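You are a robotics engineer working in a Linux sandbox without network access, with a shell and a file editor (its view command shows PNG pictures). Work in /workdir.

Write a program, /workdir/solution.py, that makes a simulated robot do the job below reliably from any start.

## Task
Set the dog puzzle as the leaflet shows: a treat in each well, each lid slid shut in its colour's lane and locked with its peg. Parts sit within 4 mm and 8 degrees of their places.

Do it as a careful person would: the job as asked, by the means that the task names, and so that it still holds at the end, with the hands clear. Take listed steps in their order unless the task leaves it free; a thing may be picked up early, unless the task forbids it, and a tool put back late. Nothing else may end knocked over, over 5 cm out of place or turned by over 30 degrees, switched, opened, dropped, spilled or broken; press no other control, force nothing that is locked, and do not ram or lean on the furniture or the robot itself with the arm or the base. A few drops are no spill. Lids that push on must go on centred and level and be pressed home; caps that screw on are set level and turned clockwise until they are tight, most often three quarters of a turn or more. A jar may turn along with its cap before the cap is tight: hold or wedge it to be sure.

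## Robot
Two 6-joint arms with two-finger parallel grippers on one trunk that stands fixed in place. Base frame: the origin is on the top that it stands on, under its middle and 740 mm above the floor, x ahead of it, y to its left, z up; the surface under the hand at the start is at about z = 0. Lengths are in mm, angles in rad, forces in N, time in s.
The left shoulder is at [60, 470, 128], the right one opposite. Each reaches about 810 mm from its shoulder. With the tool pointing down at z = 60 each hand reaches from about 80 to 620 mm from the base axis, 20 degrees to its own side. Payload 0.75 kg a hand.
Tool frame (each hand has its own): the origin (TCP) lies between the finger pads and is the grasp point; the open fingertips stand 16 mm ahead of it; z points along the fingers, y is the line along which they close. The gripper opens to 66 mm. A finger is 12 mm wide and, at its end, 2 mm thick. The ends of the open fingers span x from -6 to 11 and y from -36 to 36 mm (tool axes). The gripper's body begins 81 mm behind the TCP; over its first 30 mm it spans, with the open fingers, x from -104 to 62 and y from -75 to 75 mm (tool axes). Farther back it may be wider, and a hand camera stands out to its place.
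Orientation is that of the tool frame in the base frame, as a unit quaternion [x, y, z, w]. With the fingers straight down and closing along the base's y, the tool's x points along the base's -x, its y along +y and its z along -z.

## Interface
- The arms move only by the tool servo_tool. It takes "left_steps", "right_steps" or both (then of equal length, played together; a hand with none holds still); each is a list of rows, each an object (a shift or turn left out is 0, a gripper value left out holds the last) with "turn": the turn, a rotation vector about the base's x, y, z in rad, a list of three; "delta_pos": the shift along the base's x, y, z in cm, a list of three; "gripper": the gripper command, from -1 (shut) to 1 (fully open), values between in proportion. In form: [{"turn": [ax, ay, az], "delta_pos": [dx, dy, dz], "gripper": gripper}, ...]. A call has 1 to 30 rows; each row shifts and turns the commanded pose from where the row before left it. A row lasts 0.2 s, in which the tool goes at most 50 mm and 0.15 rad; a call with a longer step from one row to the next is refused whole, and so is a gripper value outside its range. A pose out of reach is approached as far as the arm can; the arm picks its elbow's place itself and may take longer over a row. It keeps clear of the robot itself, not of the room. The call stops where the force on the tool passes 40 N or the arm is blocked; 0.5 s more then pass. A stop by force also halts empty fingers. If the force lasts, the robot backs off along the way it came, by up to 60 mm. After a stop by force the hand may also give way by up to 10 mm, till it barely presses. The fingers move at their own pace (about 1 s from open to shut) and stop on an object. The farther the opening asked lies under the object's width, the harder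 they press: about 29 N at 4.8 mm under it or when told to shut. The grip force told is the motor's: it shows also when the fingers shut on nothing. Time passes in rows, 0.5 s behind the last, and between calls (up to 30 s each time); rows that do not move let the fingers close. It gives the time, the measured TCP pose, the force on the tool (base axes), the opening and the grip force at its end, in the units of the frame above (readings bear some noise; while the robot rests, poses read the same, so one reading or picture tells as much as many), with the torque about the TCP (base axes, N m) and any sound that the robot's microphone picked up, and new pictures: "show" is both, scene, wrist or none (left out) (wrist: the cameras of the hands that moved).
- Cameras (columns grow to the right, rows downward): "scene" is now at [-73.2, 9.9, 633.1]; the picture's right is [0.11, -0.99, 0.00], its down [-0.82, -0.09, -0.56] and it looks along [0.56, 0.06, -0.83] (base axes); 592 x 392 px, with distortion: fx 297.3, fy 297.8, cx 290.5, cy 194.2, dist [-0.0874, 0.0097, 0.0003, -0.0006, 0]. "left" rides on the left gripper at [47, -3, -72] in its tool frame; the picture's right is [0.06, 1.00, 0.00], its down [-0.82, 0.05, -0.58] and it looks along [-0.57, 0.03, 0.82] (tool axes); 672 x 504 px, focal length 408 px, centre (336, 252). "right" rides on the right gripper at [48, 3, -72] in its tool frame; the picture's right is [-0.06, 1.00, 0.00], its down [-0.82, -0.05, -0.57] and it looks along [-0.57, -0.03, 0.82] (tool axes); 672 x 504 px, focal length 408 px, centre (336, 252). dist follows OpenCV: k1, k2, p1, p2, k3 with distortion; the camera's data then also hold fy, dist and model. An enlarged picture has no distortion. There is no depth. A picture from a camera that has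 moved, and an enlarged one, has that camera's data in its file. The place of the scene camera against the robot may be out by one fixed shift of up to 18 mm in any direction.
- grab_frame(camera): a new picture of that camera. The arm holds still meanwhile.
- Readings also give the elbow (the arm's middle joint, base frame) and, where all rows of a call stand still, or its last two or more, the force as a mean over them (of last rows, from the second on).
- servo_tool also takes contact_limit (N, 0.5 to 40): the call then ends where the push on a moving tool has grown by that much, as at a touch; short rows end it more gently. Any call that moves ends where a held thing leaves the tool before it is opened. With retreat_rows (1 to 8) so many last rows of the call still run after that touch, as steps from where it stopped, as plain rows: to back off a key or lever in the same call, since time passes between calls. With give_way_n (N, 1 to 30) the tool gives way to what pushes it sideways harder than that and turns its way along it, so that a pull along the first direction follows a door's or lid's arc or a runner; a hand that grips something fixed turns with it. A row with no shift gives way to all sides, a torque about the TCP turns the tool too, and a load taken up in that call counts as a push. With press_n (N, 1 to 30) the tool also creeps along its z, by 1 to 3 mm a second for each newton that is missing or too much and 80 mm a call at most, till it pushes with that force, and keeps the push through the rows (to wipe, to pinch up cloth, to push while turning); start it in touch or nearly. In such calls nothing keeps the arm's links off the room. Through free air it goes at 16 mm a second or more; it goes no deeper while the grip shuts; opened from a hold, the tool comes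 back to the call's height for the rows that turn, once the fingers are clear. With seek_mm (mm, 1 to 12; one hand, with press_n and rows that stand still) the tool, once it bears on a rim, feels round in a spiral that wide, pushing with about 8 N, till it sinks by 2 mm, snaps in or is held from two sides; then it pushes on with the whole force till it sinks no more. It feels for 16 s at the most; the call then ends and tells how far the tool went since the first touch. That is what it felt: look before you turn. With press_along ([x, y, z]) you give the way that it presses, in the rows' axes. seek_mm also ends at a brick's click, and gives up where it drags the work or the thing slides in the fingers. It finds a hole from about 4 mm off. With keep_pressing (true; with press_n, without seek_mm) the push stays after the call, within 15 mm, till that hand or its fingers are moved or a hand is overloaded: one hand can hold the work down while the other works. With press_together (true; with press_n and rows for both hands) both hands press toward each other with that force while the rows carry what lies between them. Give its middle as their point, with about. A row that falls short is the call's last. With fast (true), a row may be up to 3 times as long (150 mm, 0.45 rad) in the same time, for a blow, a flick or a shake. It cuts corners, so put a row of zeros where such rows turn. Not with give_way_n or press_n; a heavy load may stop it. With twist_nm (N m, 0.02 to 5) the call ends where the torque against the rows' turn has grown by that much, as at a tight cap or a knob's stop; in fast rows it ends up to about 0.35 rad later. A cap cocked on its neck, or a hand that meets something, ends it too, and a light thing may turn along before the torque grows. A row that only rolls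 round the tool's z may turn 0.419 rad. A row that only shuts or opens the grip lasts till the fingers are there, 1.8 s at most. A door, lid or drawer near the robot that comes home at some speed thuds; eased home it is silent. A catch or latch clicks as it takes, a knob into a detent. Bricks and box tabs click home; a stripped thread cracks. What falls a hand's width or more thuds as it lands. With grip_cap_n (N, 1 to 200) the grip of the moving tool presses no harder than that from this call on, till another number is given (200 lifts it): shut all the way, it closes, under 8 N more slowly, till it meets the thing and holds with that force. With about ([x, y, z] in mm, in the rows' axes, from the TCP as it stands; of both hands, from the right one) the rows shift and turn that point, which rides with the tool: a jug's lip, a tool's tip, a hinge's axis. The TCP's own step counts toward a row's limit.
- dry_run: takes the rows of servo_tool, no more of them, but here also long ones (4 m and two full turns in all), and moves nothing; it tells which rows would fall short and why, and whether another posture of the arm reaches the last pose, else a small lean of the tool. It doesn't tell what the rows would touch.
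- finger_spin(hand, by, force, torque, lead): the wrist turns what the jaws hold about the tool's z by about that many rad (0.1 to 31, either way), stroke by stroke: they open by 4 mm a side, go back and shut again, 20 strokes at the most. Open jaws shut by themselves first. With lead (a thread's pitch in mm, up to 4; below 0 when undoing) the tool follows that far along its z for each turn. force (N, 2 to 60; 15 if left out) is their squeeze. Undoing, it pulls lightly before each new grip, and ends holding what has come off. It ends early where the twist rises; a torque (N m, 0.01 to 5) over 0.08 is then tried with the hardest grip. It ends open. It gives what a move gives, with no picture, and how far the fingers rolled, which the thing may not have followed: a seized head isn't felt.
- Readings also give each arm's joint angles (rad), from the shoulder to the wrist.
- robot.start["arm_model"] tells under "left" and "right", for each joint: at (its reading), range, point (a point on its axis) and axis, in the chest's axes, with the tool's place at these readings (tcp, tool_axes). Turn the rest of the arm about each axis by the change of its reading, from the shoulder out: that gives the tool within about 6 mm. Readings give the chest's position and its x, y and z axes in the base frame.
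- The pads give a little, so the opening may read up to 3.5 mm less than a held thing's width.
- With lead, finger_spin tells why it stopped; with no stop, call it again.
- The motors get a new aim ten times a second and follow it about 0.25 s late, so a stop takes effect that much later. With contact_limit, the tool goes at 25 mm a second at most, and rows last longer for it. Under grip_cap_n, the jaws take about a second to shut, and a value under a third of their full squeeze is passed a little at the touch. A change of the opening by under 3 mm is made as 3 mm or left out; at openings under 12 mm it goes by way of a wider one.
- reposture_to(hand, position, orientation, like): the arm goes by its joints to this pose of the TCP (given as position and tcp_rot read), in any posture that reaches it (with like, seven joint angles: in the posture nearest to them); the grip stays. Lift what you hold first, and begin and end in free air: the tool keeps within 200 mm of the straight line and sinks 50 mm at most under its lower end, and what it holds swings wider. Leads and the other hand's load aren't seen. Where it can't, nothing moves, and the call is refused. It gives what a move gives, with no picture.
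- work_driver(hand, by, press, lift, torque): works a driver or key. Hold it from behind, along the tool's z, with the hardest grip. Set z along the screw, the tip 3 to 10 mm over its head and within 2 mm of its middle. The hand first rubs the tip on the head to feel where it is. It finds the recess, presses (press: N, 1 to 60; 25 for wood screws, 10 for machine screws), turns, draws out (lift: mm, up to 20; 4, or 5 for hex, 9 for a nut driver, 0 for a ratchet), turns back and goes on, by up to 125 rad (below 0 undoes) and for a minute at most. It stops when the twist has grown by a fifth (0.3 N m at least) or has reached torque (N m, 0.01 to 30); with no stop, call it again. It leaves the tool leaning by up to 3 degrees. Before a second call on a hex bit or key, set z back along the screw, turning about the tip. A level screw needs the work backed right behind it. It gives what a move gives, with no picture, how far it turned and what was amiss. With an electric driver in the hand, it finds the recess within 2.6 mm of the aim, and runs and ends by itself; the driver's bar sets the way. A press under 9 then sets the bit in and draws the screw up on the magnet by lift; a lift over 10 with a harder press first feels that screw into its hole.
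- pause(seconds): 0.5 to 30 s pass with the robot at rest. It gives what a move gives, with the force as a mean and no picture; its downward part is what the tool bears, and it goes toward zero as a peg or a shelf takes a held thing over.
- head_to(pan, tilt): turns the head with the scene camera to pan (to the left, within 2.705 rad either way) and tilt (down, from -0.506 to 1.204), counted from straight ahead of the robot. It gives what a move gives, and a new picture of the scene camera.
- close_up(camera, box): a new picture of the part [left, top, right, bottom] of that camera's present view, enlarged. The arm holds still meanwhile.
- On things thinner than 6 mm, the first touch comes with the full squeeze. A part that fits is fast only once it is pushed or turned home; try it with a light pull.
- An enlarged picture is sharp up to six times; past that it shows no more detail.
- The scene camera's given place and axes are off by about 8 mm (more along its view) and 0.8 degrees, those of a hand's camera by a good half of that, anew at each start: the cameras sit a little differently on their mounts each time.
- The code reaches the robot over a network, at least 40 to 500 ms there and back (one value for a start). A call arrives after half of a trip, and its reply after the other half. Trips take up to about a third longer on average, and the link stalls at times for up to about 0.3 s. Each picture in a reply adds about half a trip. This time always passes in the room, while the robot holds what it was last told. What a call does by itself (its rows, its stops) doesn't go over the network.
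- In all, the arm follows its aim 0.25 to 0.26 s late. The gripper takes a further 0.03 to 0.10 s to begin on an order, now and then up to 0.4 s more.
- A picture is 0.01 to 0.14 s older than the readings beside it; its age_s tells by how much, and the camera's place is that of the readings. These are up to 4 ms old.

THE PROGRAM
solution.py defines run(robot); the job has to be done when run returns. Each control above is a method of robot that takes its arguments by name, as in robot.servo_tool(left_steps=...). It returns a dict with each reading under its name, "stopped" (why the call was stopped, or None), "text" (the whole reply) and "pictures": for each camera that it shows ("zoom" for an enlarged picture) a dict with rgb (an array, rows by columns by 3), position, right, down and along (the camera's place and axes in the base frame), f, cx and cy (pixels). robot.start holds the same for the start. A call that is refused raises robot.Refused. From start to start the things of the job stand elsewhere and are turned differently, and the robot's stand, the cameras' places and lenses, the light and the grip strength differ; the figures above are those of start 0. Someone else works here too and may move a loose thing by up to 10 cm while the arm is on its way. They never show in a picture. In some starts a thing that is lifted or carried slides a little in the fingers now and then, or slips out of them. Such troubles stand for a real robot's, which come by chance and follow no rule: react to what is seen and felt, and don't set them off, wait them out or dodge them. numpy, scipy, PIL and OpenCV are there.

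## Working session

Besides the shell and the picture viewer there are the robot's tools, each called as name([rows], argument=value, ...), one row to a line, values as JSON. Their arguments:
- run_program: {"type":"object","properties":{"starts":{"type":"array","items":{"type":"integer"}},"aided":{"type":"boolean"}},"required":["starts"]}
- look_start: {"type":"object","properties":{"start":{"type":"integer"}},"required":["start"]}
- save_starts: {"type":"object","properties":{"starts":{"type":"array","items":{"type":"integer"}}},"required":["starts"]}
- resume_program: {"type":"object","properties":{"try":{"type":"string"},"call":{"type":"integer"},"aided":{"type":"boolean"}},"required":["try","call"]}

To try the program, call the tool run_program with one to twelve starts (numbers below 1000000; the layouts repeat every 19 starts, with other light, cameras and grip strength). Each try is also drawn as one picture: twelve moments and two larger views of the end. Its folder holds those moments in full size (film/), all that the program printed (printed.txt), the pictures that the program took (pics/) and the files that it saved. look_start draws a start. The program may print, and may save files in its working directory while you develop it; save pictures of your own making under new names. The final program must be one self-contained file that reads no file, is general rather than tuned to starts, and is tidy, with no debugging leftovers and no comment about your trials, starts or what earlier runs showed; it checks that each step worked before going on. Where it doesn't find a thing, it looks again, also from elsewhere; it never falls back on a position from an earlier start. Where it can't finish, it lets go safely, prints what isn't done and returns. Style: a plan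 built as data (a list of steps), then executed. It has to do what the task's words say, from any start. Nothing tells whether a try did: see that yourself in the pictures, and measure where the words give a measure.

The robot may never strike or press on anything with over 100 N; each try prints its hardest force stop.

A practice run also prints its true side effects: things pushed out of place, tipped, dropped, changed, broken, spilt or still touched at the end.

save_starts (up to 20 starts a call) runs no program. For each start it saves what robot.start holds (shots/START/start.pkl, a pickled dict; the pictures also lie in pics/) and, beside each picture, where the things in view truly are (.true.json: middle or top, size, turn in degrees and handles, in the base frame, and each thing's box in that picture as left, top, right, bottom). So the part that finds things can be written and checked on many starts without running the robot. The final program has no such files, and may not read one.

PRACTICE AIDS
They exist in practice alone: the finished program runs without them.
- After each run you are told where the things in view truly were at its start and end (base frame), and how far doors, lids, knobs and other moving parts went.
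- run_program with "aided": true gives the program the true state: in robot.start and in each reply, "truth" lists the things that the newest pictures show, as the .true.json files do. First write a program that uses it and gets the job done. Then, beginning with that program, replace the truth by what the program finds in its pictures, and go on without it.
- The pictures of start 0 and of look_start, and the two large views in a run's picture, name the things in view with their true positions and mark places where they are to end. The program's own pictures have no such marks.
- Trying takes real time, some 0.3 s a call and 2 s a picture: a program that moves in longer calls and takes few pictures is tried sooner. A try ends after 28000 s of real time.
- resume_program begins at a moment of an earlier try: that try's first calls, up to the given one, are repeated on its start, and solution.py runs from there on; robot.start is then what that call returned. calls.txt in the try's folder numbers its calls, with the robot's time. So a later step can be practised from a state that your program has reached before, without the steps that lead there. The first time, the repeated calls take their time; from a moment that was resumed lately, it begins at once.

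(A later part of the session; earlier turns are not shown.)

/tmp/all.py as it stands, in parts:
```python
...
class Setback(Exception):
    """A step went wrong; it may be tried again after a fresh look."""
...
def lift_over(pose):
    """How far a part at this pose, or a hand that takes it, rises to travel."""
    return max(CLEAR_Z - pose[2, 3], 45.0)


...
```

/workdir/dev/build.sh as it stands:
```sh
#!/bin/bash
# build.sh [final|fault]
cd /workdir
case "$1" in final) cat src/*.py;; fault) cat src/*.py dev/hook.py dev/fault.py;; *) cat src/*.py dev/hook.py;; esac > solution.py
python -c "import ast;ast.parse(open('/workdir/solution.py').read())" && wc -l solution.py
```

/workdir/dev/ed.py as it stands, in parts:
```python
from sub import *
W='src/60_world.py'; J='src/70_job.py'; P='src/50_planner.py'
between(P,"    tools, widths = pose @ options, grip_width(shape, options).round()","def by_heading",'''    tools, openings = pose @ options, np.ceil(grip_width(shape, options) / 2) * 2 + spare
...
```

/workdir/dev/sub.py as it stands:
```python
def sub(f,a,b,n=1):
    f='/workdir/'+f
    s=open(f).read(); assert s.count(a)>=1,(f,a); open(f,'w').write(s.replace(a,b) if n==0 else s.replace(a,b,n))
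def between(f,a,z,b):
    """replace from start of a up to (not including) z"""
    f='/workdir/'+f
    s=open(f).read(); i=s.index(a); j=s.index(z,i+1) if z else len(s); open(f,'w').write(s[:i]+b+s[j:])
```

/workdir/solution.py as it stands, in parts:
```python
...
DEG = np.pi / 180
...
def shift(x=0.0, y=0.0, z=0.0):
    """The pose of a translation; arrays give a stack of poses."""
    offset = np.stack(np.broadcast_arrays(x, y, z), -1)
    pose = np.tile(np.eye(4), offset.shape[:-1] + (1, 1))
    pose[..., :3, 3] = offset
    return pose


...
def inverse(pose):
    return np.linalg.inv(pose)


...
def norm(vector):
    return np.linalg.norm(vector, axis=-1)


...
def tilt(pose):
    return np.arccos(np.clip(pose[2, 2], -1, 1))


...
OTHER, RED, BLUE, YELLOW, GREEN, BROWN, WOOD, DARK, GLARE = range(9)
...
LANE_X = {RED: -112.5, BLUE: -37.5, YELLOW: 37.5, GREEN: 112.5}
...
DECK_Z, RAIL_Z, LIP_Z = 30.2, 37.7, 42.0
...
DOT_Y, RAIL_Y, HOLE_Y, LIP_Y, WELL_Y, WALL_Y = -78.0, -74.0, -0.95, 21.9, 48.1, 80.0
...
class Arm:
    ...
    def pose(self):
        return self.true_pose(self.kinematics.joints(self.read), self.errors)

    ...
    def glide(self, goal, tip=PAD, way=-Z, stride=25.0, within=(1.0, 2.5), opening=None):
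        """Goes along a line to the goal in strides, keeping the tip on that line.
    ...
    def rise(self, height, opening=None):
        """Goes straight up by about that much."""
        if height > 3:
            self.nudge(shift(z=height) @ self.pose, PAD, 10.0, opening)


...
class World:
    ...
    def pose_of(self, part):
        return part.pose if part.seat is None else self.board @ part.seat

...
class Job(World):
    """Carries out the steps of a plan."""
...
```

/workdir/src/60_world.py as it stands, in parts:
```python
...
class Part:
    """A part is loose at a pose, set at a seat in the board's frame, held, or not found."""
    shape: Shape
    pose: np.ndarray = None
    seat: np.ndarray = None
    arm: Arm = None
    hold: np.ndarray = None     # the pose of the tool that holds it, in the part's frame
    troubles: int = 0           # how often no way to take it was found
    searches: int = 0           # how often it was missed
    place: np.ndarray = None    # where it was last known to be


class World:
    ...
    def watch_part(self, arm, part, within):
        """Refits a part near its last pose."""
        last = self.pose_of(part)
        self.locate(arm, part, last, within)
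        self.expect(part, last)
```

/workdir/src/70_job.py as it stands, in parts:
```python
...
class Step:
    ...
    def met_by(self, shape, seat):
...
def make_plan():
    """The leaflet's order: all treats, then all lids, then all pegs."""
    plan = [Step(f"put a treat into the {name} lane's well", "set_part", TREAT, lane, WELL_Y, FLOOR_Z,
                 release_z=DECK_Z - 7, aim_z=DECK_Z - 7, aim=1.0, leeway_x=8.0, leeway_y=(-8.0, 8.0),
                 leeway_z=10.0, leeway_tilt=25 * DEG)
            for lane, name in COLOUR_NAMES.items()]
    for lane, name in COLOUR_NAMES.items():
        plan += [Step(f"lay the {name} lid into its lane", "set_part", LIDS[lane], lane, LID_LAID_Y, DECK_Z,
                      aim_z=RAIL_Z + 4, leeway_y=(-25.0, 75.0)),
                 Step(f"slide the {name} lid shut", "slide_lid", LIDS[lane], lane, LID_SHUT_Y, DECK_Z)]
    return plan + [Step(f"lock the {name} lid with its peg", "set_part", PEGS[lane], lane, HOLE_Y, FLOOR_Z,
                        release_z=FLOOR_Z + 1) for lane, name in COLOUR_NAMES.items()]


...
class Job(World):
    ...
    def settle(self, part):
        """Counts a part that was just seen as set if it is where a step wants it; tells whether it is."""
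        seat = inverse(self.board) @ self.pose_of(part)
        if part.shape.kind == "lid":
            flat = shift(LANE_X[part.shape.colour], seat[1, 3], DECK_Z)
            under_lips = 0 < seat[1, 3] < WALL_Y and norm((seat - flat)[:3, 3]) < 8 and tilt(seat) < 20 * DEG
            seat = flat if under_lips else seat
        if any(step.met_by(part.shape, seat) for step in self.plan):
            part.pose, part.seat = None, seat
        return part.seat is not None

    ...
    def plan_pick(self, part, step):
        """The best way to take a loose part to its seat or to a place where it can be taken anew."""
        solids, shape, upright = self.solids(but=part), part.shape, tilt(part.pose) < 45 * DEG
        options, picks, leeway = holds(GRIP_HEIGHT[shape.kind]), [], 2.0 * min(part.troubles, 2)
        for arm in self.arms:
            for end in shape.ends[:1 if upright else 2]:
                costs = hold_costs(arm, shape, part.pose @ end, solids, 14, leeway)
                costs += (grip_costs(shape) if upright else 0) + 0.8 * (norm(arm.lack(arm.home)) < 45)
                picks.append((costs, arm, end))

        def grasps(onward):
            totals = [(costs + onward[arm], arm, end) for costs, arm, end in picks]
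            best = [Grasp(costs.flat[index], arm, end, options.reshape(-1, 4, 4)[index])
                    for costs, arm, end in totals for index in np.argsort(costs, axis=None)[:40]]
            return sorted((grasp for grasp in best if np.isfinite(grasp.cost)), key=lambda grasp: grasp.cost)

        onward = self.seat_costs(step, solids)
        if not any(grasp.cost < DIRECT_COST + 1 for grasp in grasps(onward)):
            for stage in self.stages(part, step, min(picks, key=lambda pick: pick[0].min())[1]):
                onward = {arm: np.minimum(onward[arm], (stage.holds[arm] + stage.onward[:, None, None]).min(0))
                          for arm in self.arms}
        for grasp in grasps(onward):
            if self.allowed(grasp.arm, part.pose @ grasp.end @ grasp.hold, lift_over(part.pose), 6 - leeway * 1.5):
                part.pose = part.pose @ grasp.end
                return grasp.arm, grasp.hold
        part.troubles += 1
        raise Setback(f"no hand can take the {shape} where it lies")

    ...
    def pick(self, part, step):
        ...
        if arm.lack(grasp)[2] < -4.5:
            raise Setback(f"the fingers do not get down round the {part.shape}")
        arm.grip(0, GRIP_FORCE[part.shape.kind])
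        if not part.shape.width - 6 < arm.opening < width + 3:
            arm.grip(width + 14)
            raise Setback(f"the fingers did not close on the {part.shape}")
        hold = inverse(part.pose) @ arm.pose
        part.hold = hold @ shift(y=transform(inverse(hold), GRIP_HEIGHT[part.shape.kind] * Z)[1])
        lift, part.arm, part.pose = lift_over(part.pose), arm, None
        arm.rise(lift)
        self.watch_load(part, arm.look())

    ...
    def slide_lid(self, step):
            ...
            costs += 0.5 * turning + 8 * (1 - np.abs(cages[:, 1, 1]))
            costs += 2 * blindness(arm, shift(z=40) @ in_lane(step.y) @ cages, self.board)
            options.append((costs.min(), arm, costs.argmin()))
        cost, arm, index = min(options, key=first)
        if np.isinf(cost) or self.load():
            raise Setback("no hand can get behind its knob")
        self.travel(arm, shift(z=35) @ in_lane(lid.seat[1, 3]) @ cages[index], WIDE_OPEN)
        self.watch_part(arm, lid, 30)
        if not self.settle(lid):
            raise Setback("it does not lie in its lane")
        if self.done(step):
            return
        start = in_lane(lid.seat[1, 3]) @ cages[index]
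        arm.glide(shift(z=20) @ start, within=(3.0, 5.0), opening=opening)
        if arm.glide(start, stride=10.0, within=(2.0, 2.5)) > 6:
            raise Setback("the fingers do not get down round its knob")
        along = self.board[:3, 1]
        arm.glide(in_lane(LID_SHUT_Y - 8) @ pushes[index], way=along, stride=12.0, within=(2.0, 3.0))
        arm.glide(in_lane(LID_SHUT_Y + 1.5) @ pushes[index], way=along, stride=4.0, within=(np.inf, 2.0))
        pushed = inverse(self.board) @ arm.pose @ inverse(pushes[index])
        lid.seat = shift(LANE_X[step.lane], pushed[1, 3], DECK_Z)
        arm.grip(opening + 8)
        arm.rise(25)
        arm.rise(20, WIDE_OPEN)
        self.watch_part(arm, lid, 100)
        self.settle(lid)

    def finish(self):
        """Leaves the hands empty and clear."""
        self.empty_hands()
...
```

View /workdir/dev/m.png

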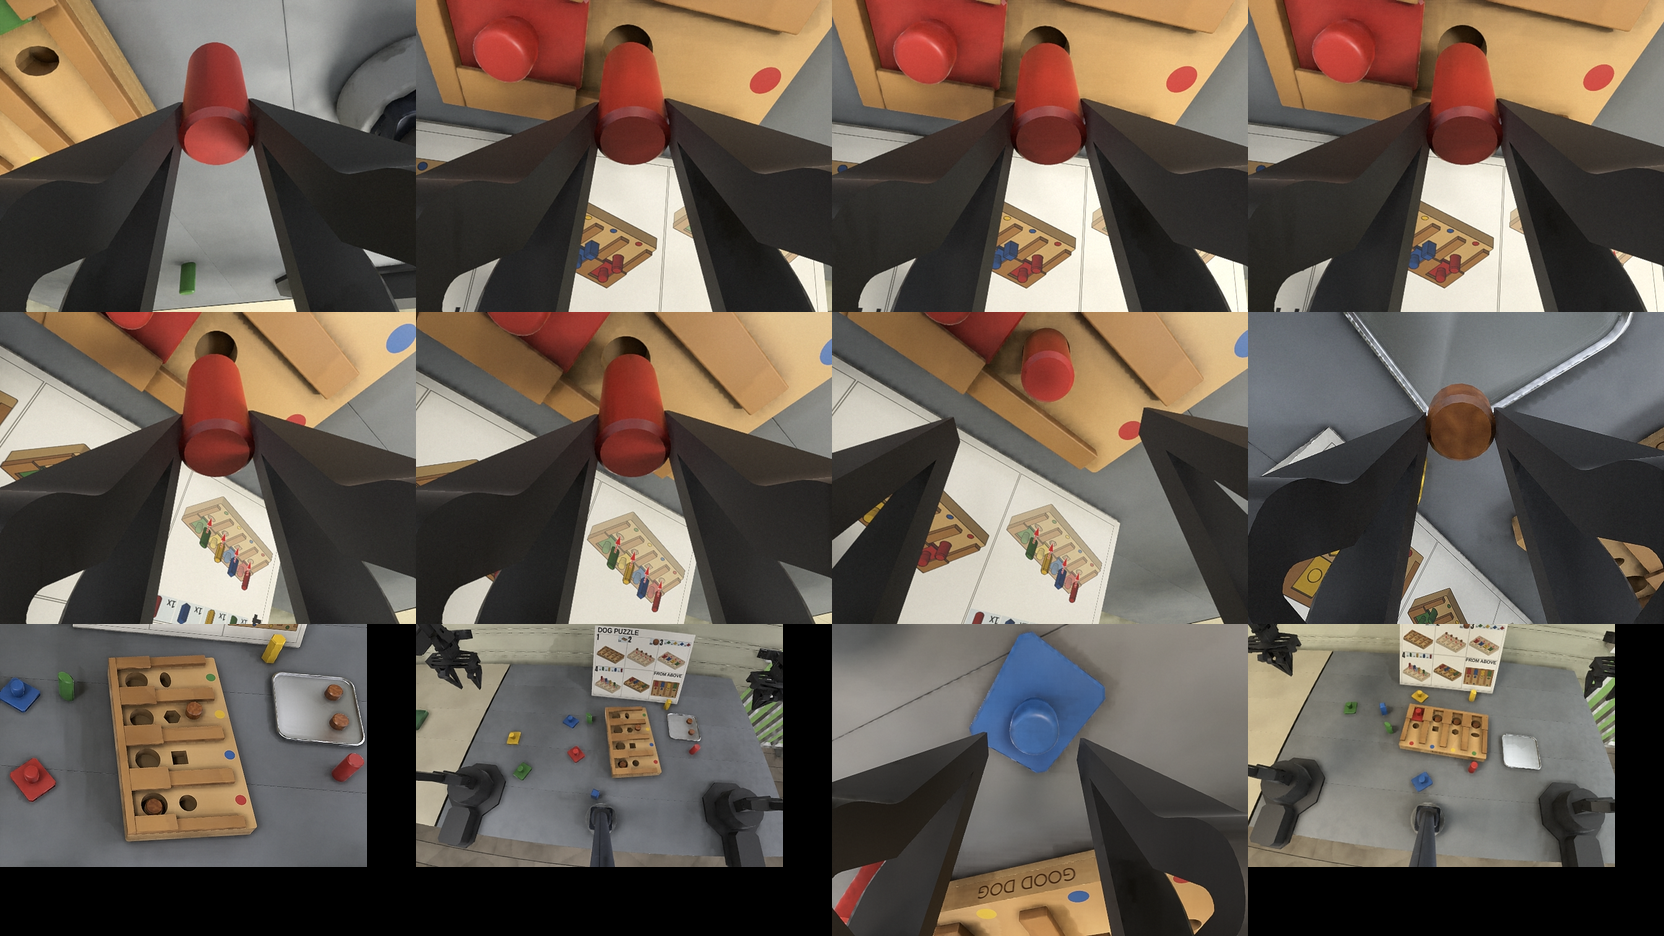

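```bash
cd /workdir/dev; python - <<'EOF'
from sub import *
sub('src/60_world.py','''    place: np.ndarray = None    # where it was last known to be
''','''    place: np.ndarray = None    # where it was last known to be
    askew: bool = False         # a lid that may ride on a rail, which hardly shows from above
''')
sub('src/70_job.py','''            seat = flat if under_lips else seat
        if any(step.met_by(part.shape, seat) for step in self.plan):
''','''            seat, part.askew = (flat, False) if under_lips else (seat, part.askew)
        if not part.askew and any(step.met_by(part.shape, seat) for step in self.plan):
''')
sub('src/70_job.py','''        part.troubles += 1
        raise''','''        part.troubles, part.askew = part.troubles + 1, False
        raise''')
sub('src/70_job.py','''        lift, part.arm, part.pose = lift_over(part.pose), arm, None
''','''        lift, part.arm, part.pose, part.askew = lift_over(part.pose), arm, None, False
''')
sub('src/70_job.py','''        if not self.settle(lid):
            raise Setback("it does not lie in its lane")
''','''        if not self.settle(lid):
            lid.askew = True
            raise Setback("it does not lie in its lane")
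''')
sub('src/70_job.py','''        self.watch_part(arm, lid, 100)
        self.settle(lid)
''','''        self.watch_part(arm, lid, 100)
        lid.askew = True
        if not self.settle(lid):
            raise Setback("it does not go under the lips")
''')
EOF
grep -n "askew" ../src/*.py; sed -n '/^class Shape/,/^YAWS/p' ../src/20_models.py | head -60
```

```text
../src/60_world.py:24:    askew: bool = False         # a lid that may ride on a rail, which hardly shows from above
../src/70_job.py:95:            seat, part.askew = (flat, False) if under_lips else (seat, part.askew)
../src/70_job.py:96:        if not part.askew and any(step.met_by(part.shape, seat) for step in self.plan):
../src/70_job.py:233:        part.troubles, part.askew = part.troubles + 1, False
../src/70_job.py:317:        lift, part.arm, part.pose, part.askew = lift_over(part.pose), arm, None, False
../src/70_job.py:415:            lid.askew = True
../src/70_job.py:432:        lid.askew = True
class Shape:
    """A part as a union of convex pieces; its frame lies in the middle of its underside."""
    kind: str
    colour: int
    pieces: list
    height: float
    symmetry: int           # equal positions per full turn
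    tumbles: list           # the turns that lay it on another side
    seats: np.ndarray       # where the board can hold it, in the board's frame

    @property
    def corners(self):
        return np.vstack(self.pieces)

    @property
    def middle(self):
        return np.array([0, 0, self.height / 2])

    @property
    def width(self):
        """Across its narrowest side, where the fingers take it."""
        return np.ptp(self.pieces[-1][:, :2], axis=0).min()

    @property
    def ends(self):
        """The motions that leave it looking the same, with either end up."""
        return [np.eye(4)] if self.kind == "lid" else [np.eye(4), about(self.middle, turn(0, np.pi))]

    def __str__(self):
        return f"{COLOUR_NAMES.get(self.colour, 'dog')} {self.kind}"

    def rests(self, tumbled):
        """Poses in which it can rest on a level top, with its middle over the origin."""
        turns = [turn(2, yaw) for yaw in np.arange(0, 360 / self.symmetry, 15) * DEG]
        if tumbled:
            turns += [turn(2, yaw) @ side for side in self.tumbles
                      for yaw in np.arange(0, 360 if self.kind == "lid" else 180, 15) * DEG]
        poses = [pose @ shift(*-self.middle) for pose in turns]
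        return [shift(z=-transform(pose, self.corners)[:, 2].min()) @ pose for pose in poses]


YAWS = 24                   # headings tried per full turn; a round part has that many equal positions
```

```bash
cd /workdir/dev; cat > fault2.py <<'EOF'


_let_go, _settle, _slide, _state = Job.let_go, Job.settle, Job.slide_lid, {"done": set(), "blind": None}


def _bad_let_go(self, part, pose):
    if part.shape.kind == "lid" and part.shape.colour in (RED, YELLOW) and part not in _state["done"] and pose[2, 3] > 20:
        _state["done"].add(part)
        arm, side = part.arm, 1 if part.shape.colour == RED else -1
        arm.rise(13)
        arm.glide(shift(*side * 4.0 * self.board[:3, 0]) @ shift(z=9) @ pose @ part.hold, inverse(part.hold)[:3, 3], within=(0.8, 1.5))
        print("FAULT: on the rail", part.shape)
        _state["blind"] = part if part.shape.colour == YELLOW else None
    _let_go(self, part, pose)


def _bad_settle(self, part):
    seat = inverse(self.board) @ self.pose_of(part)
    if part.shape.kind == "lid":
        print("  settle", part.shape, seat[:3, 3].round(1), round(tilt(seat) / DEG), part.askew, self.board[:2, 3].round())
    if part is _state["blind"]:
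        if part.askew:
            _state["blind"] = None
        else:
            part.pose, part.seat = self.board @ shift(LANE_X[part.shape.colour], seat[1, 3], DECK_Z), None
    return _settle(self, part)


Job.let_go, Job.settle = _bad_let_go, _bad_settle
_plan = make_plan
make_plan = lambda: [step for step in _plan() if step.shape.kind == "lid" and step.lane in (RED, YELLOW)]
EOF
cd ..; cat src/*.py dev/fault2.py > solution.py
```

```text
(no output)
```

run_program(starts=[430,210,405], aided=true)

```text
start 430: the program ran to its end; ended at 438 s after 267 calls; force stops 0; side effects: none; picture: runs/030_start430/film.png
truly, at the start (base frame, mm): dog puzzle board middle [172.0, 13.0, 21.0], turned 91.0 degrees; dog treat middle [301.0, -215.0, 12.0], turned -118.0 degrees; red sliding lid middle [368.0, 35.0, 16.0], turned -94.0 degrees; round peg middle [415.0, -116.0, 26.0], turned -133.0 degrees; dog treat middle [273.0, -268.0, 12.0], turned -118.0 degrees; blue sliding lid middle [130.0, 301.0, 16.0], turned -85.0 degrees; square peg middle [437.0, 180.0, 26.0], turned -43.0 degrees; dog treat middle [354.0, -243.0, 12.0], turned -118.0 degrees; yellow sliding lid middle [428.0, 350.0, 16.0], turned -24.0 degrees; six-sided peg middle [481.0, -251.0, 26.0], turned 34.0 degrees; dog treat middle [326.0, -296.0, 12.0], turned -118.0 degrees; green sliding lid middle [332.0, 203.0, 16.0], turned -88.0 degrees; oval peg middle [309.0, 326.0, 26.0], turned -115.0 degrees; treat dish middle [313.0, -256.0, 4.0], turned -118.0 degrees; leaflet middle [668.0, 12.0, 133.0], turned -89.0 degrees
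truly, at the end (base frame, mm): dog puzzle board middle [170.0, 14.0, 21.0], turned 91.0 degrees; dog treat middle [301.0, -215.0, 12.0], turned -118.0 degrees; red sliding lid middle [122.0, -99.0, 46.0], turned -89.0 degrees; round peg middle [415.0, -116.0, 26.0], turned -133.0 degrees; dog treat middle [273.0, -268.0, 12.0], turned -118.0 degrees; blue sliding lid middle [130.0, 301.0, 16.0], turned -85.0 degrees; square peg middle [437.0, 180.0, 26.0], turned -43.0 degrees; dog treat middle [354.0, -243.0, 12.0], turned -118.0 degrees; yellow sliding lid middle [119.0, 51.0, 46.0], turned -89.0 degrees; six-sided peg middle [481.0, -251.0, 26.0], turned 34.0 degrees; dog treat middle [326.0, -296.0, 12.0], turned -118.0 degrees; green sliding lid middle [332.0, 203.0, 16.0], turned -88.0 degrees; oval peg middle [309.0, 326.0, 26.0], turned -115.0 degrees; treat dish middle [313.0, -256.0, 4.0], turned -118.0 degrees
  settle red lid [  17.8 -197.    -2.5] 0 False [173.  15.]
  settle red lid [  19.2 -196.8    0. ] 0 False [173.  15.]
FAULT: on the rail red lid
  settle red lid [-107.9  -19.4   34.9] 10 False [174.  15.]
While trying to lay the red lid into its lane: the red lid does not sit right.
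  settle red lid [-109.   -20.    30.3] 0 False [173.  15.]
  settle red lid [-108.5  -19.8   34.8] 11 False [173.  16.]
  settle red lid [-108.4  -19.8   34.7] 10 False [174.  15.]
  settle red lid [-112.9  -20.1   30.3] 0 False [173.  16.]
  settle red lid [-112.8  -20.1   30.1] 0 False [173.  15.]
  settle red lid [-112.5   49.9   30.6] 0 True [173.  15.]
  settle yellow lid [ 333.5 -261.8    1.6] 0 False [173.  15.]
While trying to lay the yellow lid into its lane: the yellow lid is not where it was.
  settle yellow lid [ 323.1 -197.8    1.2] 0 False [173.  15.]
  settle yellow lid [ 323.3 -198.1    0.7] 0 False [173.  15.]
FAULT: on the rail yellow lid
  settle yellow lid [ 31.4 -18.   35.2] 11 False [173.  16.]
  settle yellow lid [ 31.5 -18.1  35.2] 11 False [173.  15.]
  settle yellow lid [41.   2.1 39. ] 0 True [172.  16.]
While trying to slide the yellow lid shut: it does not go under the lips.
  settle yellow lid [40.6  2.3 39.6] 3 True [171.  16.]
  settle yellow lid [40.8  2.4 38.6] 1 True [172.  16.]
  settle yellow lid [40.7  2.  38.6] 0 True [171.  16.]
  settle yellow lid [40.8  2.  38.8] 0 True [172.  16.]
  settle yellow lid [ 36.7 -21.6  30.4] 0 False [172.  16.]
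  settle yellow lid [ 36.6 -21.8  30.3] 0 False [172.  16.]
  settle yellow lid [37.6 49.9 30.3] 0 True [172.  16.]
  settle red lid [-112.1   49.2   27.6] 1 False [171.  16.]
  settle yellow lid [38.2 50.1 30.3] 0 False [171.  15.]
The puzzle is set.

start 210: the program ran to its end; ended at 394 s after 248 calls; force stops 0; side effects: none; picture: runs/030_start210/film.png
truly, at the start (base frame, mm): dog puzzle board middle [325.0, 127.0, 21.0], turned -89.0 degrees; dog treat middle [333.0, -144.0, 12.0], turned -59.0 degrees; red sliding lid middle [207.0, 349.0, 16.0], turned 61.0 degrees; round peg middle [148.0, -213.0, 26.0], turned 40.0 degrees; dog treat middle [364.0, -196.0, 12.0], turned -59.0 degrees; blue sliding lid middle [384.0, 376.0, 16.0], turned -124.0 degrees; square peg middle [311.0, 399.0, 26.0], turned 78.0 degrees; dog treat middle [385.0, -113.0, 12.0], turned -59.0 degrees; yellow sliding lid middle [133.0, 172.0, 16.0], turned 20.0 degrees; six-sided peg middle [436.0, -288.0, 26.0], turned 102.0 degrees; dog treat middle [415.0, -165.0, 12.0], turned -59.0 degrees; green sliding lid middle [439.0, 488.0, 16.0], turned -81.0 degrees; oval peg middle [217.0, 528.0, 26.0], turned 107.0 degrees; treat dish middle [374.0, -155.0, 4.0], turned -59.0 degrees; leaflet middle [569.0, 204.0, 133.0], turned -96.0 degrees
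truly, at the end (base frame, mm): dog puzzle board middle [327.0, 126.0, 21.0], turned -88.0 degrees; dog treat middle [333.0, -144.0, 12.0], turned -59.0 degrees; red sliding lid middle [373.0, 241.0, 46.0], turned -88.0 degrees; round peg middle [148.0, -213.0, 26.0], turned 40.0 degrees; dog treat middle [364.0, -196.0, 12.0], turned -59.0 degrees; blue sliding lid middle [384.0, 376.0, 16.0], turned -124.0 degrees; square peg middle [311.0, 399.0, 26.0], turned 78.0 degrees; dog treat middle [385.0, -113.0, 12.0], turned -59.0 degrees; yellow sliding lid middle [379.0, 91.0, 46.0], turned -88.0 degrees; six-sided peg middle [436.0, -288.0, 26.0], turned 102.0 degrees; dog treat middle [415.0, -165.0, 12.0], turned -59.0 degrees; green sliding lid middle [439.0, 488.0, 16.0], turned -81.0 degrees; oval peg middle [217.0, 528.0, 26.0], turned 107.0 degrees; leaflet middle [569.0, 204.0, 133.0], turned -96.0 degrees; treat dish middle [374.0, -155.0, 4.0], turned -59.0 degrees
  settle red lid [-2.256e+02 -1.108e+02 -1.000e-01] 0 False [330. 124.]
  settle red lid [-225.3 -111.     0.3] 0 False [330. 124.]
FAULT: on the rail red lid
  settle red lid [-107.2  -20.3   35. ] 10 False [330. 124.]
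While trying to lay the red lid into its lane: the red lid does not sit right.
  settle red lid [-107.8  -20.5   30.2] 0 False [330. 125.]
  settle red lid [-107.2  -20.2   35. ] 11 False [331. 124.]
  settle red lid [-107.   -20.3   34.8] 10 False [330. 124.]
  settle red lid [-107.   -20.3   34.8] 10 False [330. 124.]
  settle red lid [-112.4  -20.5   30.6] 0 False [331. 124.]
  settle red lid [-112.4  -20.4   30.6] 0 False [331. 125.]
  settle red lid [-112.7   50.1   30.2] 0 True [330. 124.]
  settle yellow lid [ -50.1 -190.5   -0.9] 0 False [330. 124.]
  settle yellow lid [ -50.4 -190.    -1.8] 0 False [330. 124.]
FAULT: on the rail yellow lid
  settle yellow lid [ 31.2 -21.8  35.4] 11 False [329. 124.]
  settle yellow lid [ 31.3 -22.2  35.2] 11 False [330. 125.]
  settle yellow lid [39.5 -1.6 39.2] 1 True [333. 123.]
While trying to slide the yellow lid shut: it does not go under the lips.
  settle yellow lid [39.7 -1.  38.6] 2 True [332. 124.]
  settle yellow lid [40.  -1.7 39. ] 1 True [332. 124.]
  settle yellow lid [39.8 -1.7 38.9] 0 True [333. 124.]
  settle yellow lid [ 37.8 -19.3  30.7] 1 False [332. 124.]
  settle yellow lid [ 37.6 -19.4  30.5] 0 False [333. 124.]
  settle yellow lid [37.5 50.  30.3] 0 True [332. 123.]
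  settle red lid [-112.6   49.3   29.9] 0 False [332. 124.]
  settle yellow lid [37.3 50.8 30.2] 0 False [332. 124.]
The puzzle is set.

start 405: the program ran to its end; ended at 431 s after 237 calls; force stops 0; side effects: none; picture: runs/030_start405/film.png
truly, at the start (base frame, mm): dog puzzle board middle [294.0, -10.0, 21.0], turned -90.0 degrees; dog treat middle [201.0, -269.0, 12.0], turned -80.0 degrees; red sliding lid middle [364.0, 205.0, 16.0], turned -47.0 degrees; round peg middle [433.0, 47.0, 26.0], turned -77.0 degrees; dog treat middle [212.0, -328.0, 12.0], turned -80.0 degrees; blue sliding lid middle [337.0, 303.0, 16.0], turned -162.0 degrees; square peg middle [152.0, 28.0, 26.0], turned -94.0 degrees; dog treat middle [260.0, -259.0, 12.0], turned -80.0 degrees; yellow sliding lid middle [213.0, 244.0, 16.0], turned -45.0 degrees; six-sided peg middle [119.0, -294.0, 26.0], turned -102.0 degrees; dog treat middle [271.0, -318.0, 12.0], turned -80.0 degrees; green sliding lid middle [233.0, 374.0, 16.0], turned -65.0 degrees; oval peg middle [139.0, 174.0, 26.0], turned 15.0 degrees; treat dish middle [236.0, -294.0, 4.0], turned -80.0 degrees; leaflet middle [594.0, -30.0, 133.0], turned -90.0 degrees
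truly, at the end (base frame, mm): dog puzzle board middle [294.0, -10.0, 21.0], turned -90.0 degrees; dog treat middle [201.0, -269.0, 12.0], turned -80.0 degrees; red sliding lid middle [344.0, 103.0, 46.0], turned -90.0 degrees; round peg middle [433.0, 47.0, 26.0], turned -77.0 degrees; dog treat middle [212.0, -328.0, 12.0], turned -80.0 degrees; blue sliding lid middle [337.0, 303.0, 16.0], turned -162.0 degrees; square peg middle [152.0, 28.0, 26.0], turned -94.0 degrees; dog treat middle [260.0, -259.0, 12.0], turned -80.0 degrees; yellow sliding lid middle [344.0, -47.0, 46.0], turned 90.0 degrees; six-sided peg middle [119.0, -294.0, 26.0], turned -102.0 degrees; dog treat middle [271.0, -318.0, 12.0], turned -80.0 degrees; green sliding lid middle [233.0, 374.0, 16.0], turned -65.0 degrees; oval peg middle [139.0, 174.0, 26.0], turned 15.0 degrees; treat dish middle [236.0, -294.0, 4.0], turned -80.0 degrees
  settle red lid [-215.3   69.1    0.3] 0 False [293. -12.]
  settle red lid [-2.151e+02  6.930e+01  2.000e-01] 0 False [293. -12.]
FAULT: on the rail red lid
  settle red lid [-109.5  -19.9   30.4] 0 False [292. -12.]
  settle red lid [-109.5  -19.7   34.8] 10 False [292. -11.]
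While trying to slide the red lid shut: it does not lie in its lane.
  settle red lid [-109.9  -19.9   30.2] 0 True [292. -11.]
  settle red lid [-109.   -19.7   35. ] 10 True [292. -12.]
  settle red lid [-109.2  -19.8   34.7] 10 True [292. -12.]
  settle red lid [-113.4  -20.4   30.4] 0 False [292. -12.]
  settle red lid [-113.4  -20.3   30.4] 0 False [292. -12.]
  settle red lid [-112.5   50.2   30.2] 0 True [292. -12.]
  settle yellow lid [-254.3  -81.3    0.3] 0 False [292. -12.]
  settle yellow lid [-254.6  -81.5    0.3] 0 False [292. -12.]
FAULT: on the rail yellow lid
  settle yellow lid [ 31.4 -20.2  35.3] 11 False [293. -11.]
  settle yellow lid [ 31.8 -20.2  35.1] 10 False [293. -11.]
  settle yellow lid [41.2  1.5 39.1] 1 True [293. -11.]
While trying to slide the yellow lid shut: it does not go under the lips.
  settle yellow lid [40.9  1.7 38.6] 2 True [293. -11.]
  settle yellow lid [40.8  1.4 39.3] 1 True [294. -11.]
  settle yellow lid [40.9  1.4 39.2] 1 True [294. -12.]
  settle yellow lid [ 36.6 -19.9  30.1] 0 False [293. -11.]
  settle yellow lid [ 36.5 -20.   30.7] 0 False [293. -12.]
  settle yellow lid [37.5 50.  30.6] 0 True [293. -12.]
  settle red lid [-112.6   49.9   29.9] 0 False [292. -11.]
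  settle yellow lid [37.6 51.2 30.2] 0 False [293. -11.]
The puzzle is set.
```

```bash
cd /workdir/dev; python - <<'EOF'
from sub import *
sub('src/70_job.py','''            under_lips = 0 < seat[1, 3] < WALL_Y and norm((seat - flat)[:3, 3]) < 8 and tilt(seat) < 20 * DEG
''','''            leeway = 8.0 if seat[1, 3] > 12 else 4.5        # short of the lips, it may lie on top of the rails
            under_lips = 0 < seat[1, 3] < WALL_Y and norm((seat - flat)[:3, 3]) < leeway and tilt(seat) < 20 * DEG
''')
sub('src/70_job.py','aim_z=RAIL_Z + 4, leeway_y=(-25.0, 75.0))','aim_z=RAIL_Z + 4, leeway_x=2.3, leeway_y=(-25.0, 75.0))')
EOF
./build.sh final; cd ..; awk 'length>120' solution.py; python /tmp/unused.py; grep -c FAULT solution.py; md5sum solution.py; cp solution.py dev/final_031.py
```

```text
1975 solution.py
unused def __str__
unused const Y
outline unused {'view'}
rate unused {'steps'}
attr never read set()
undefined set()
0
3d86c5bc4cf95b36376692667d6259a3  solution.py
```

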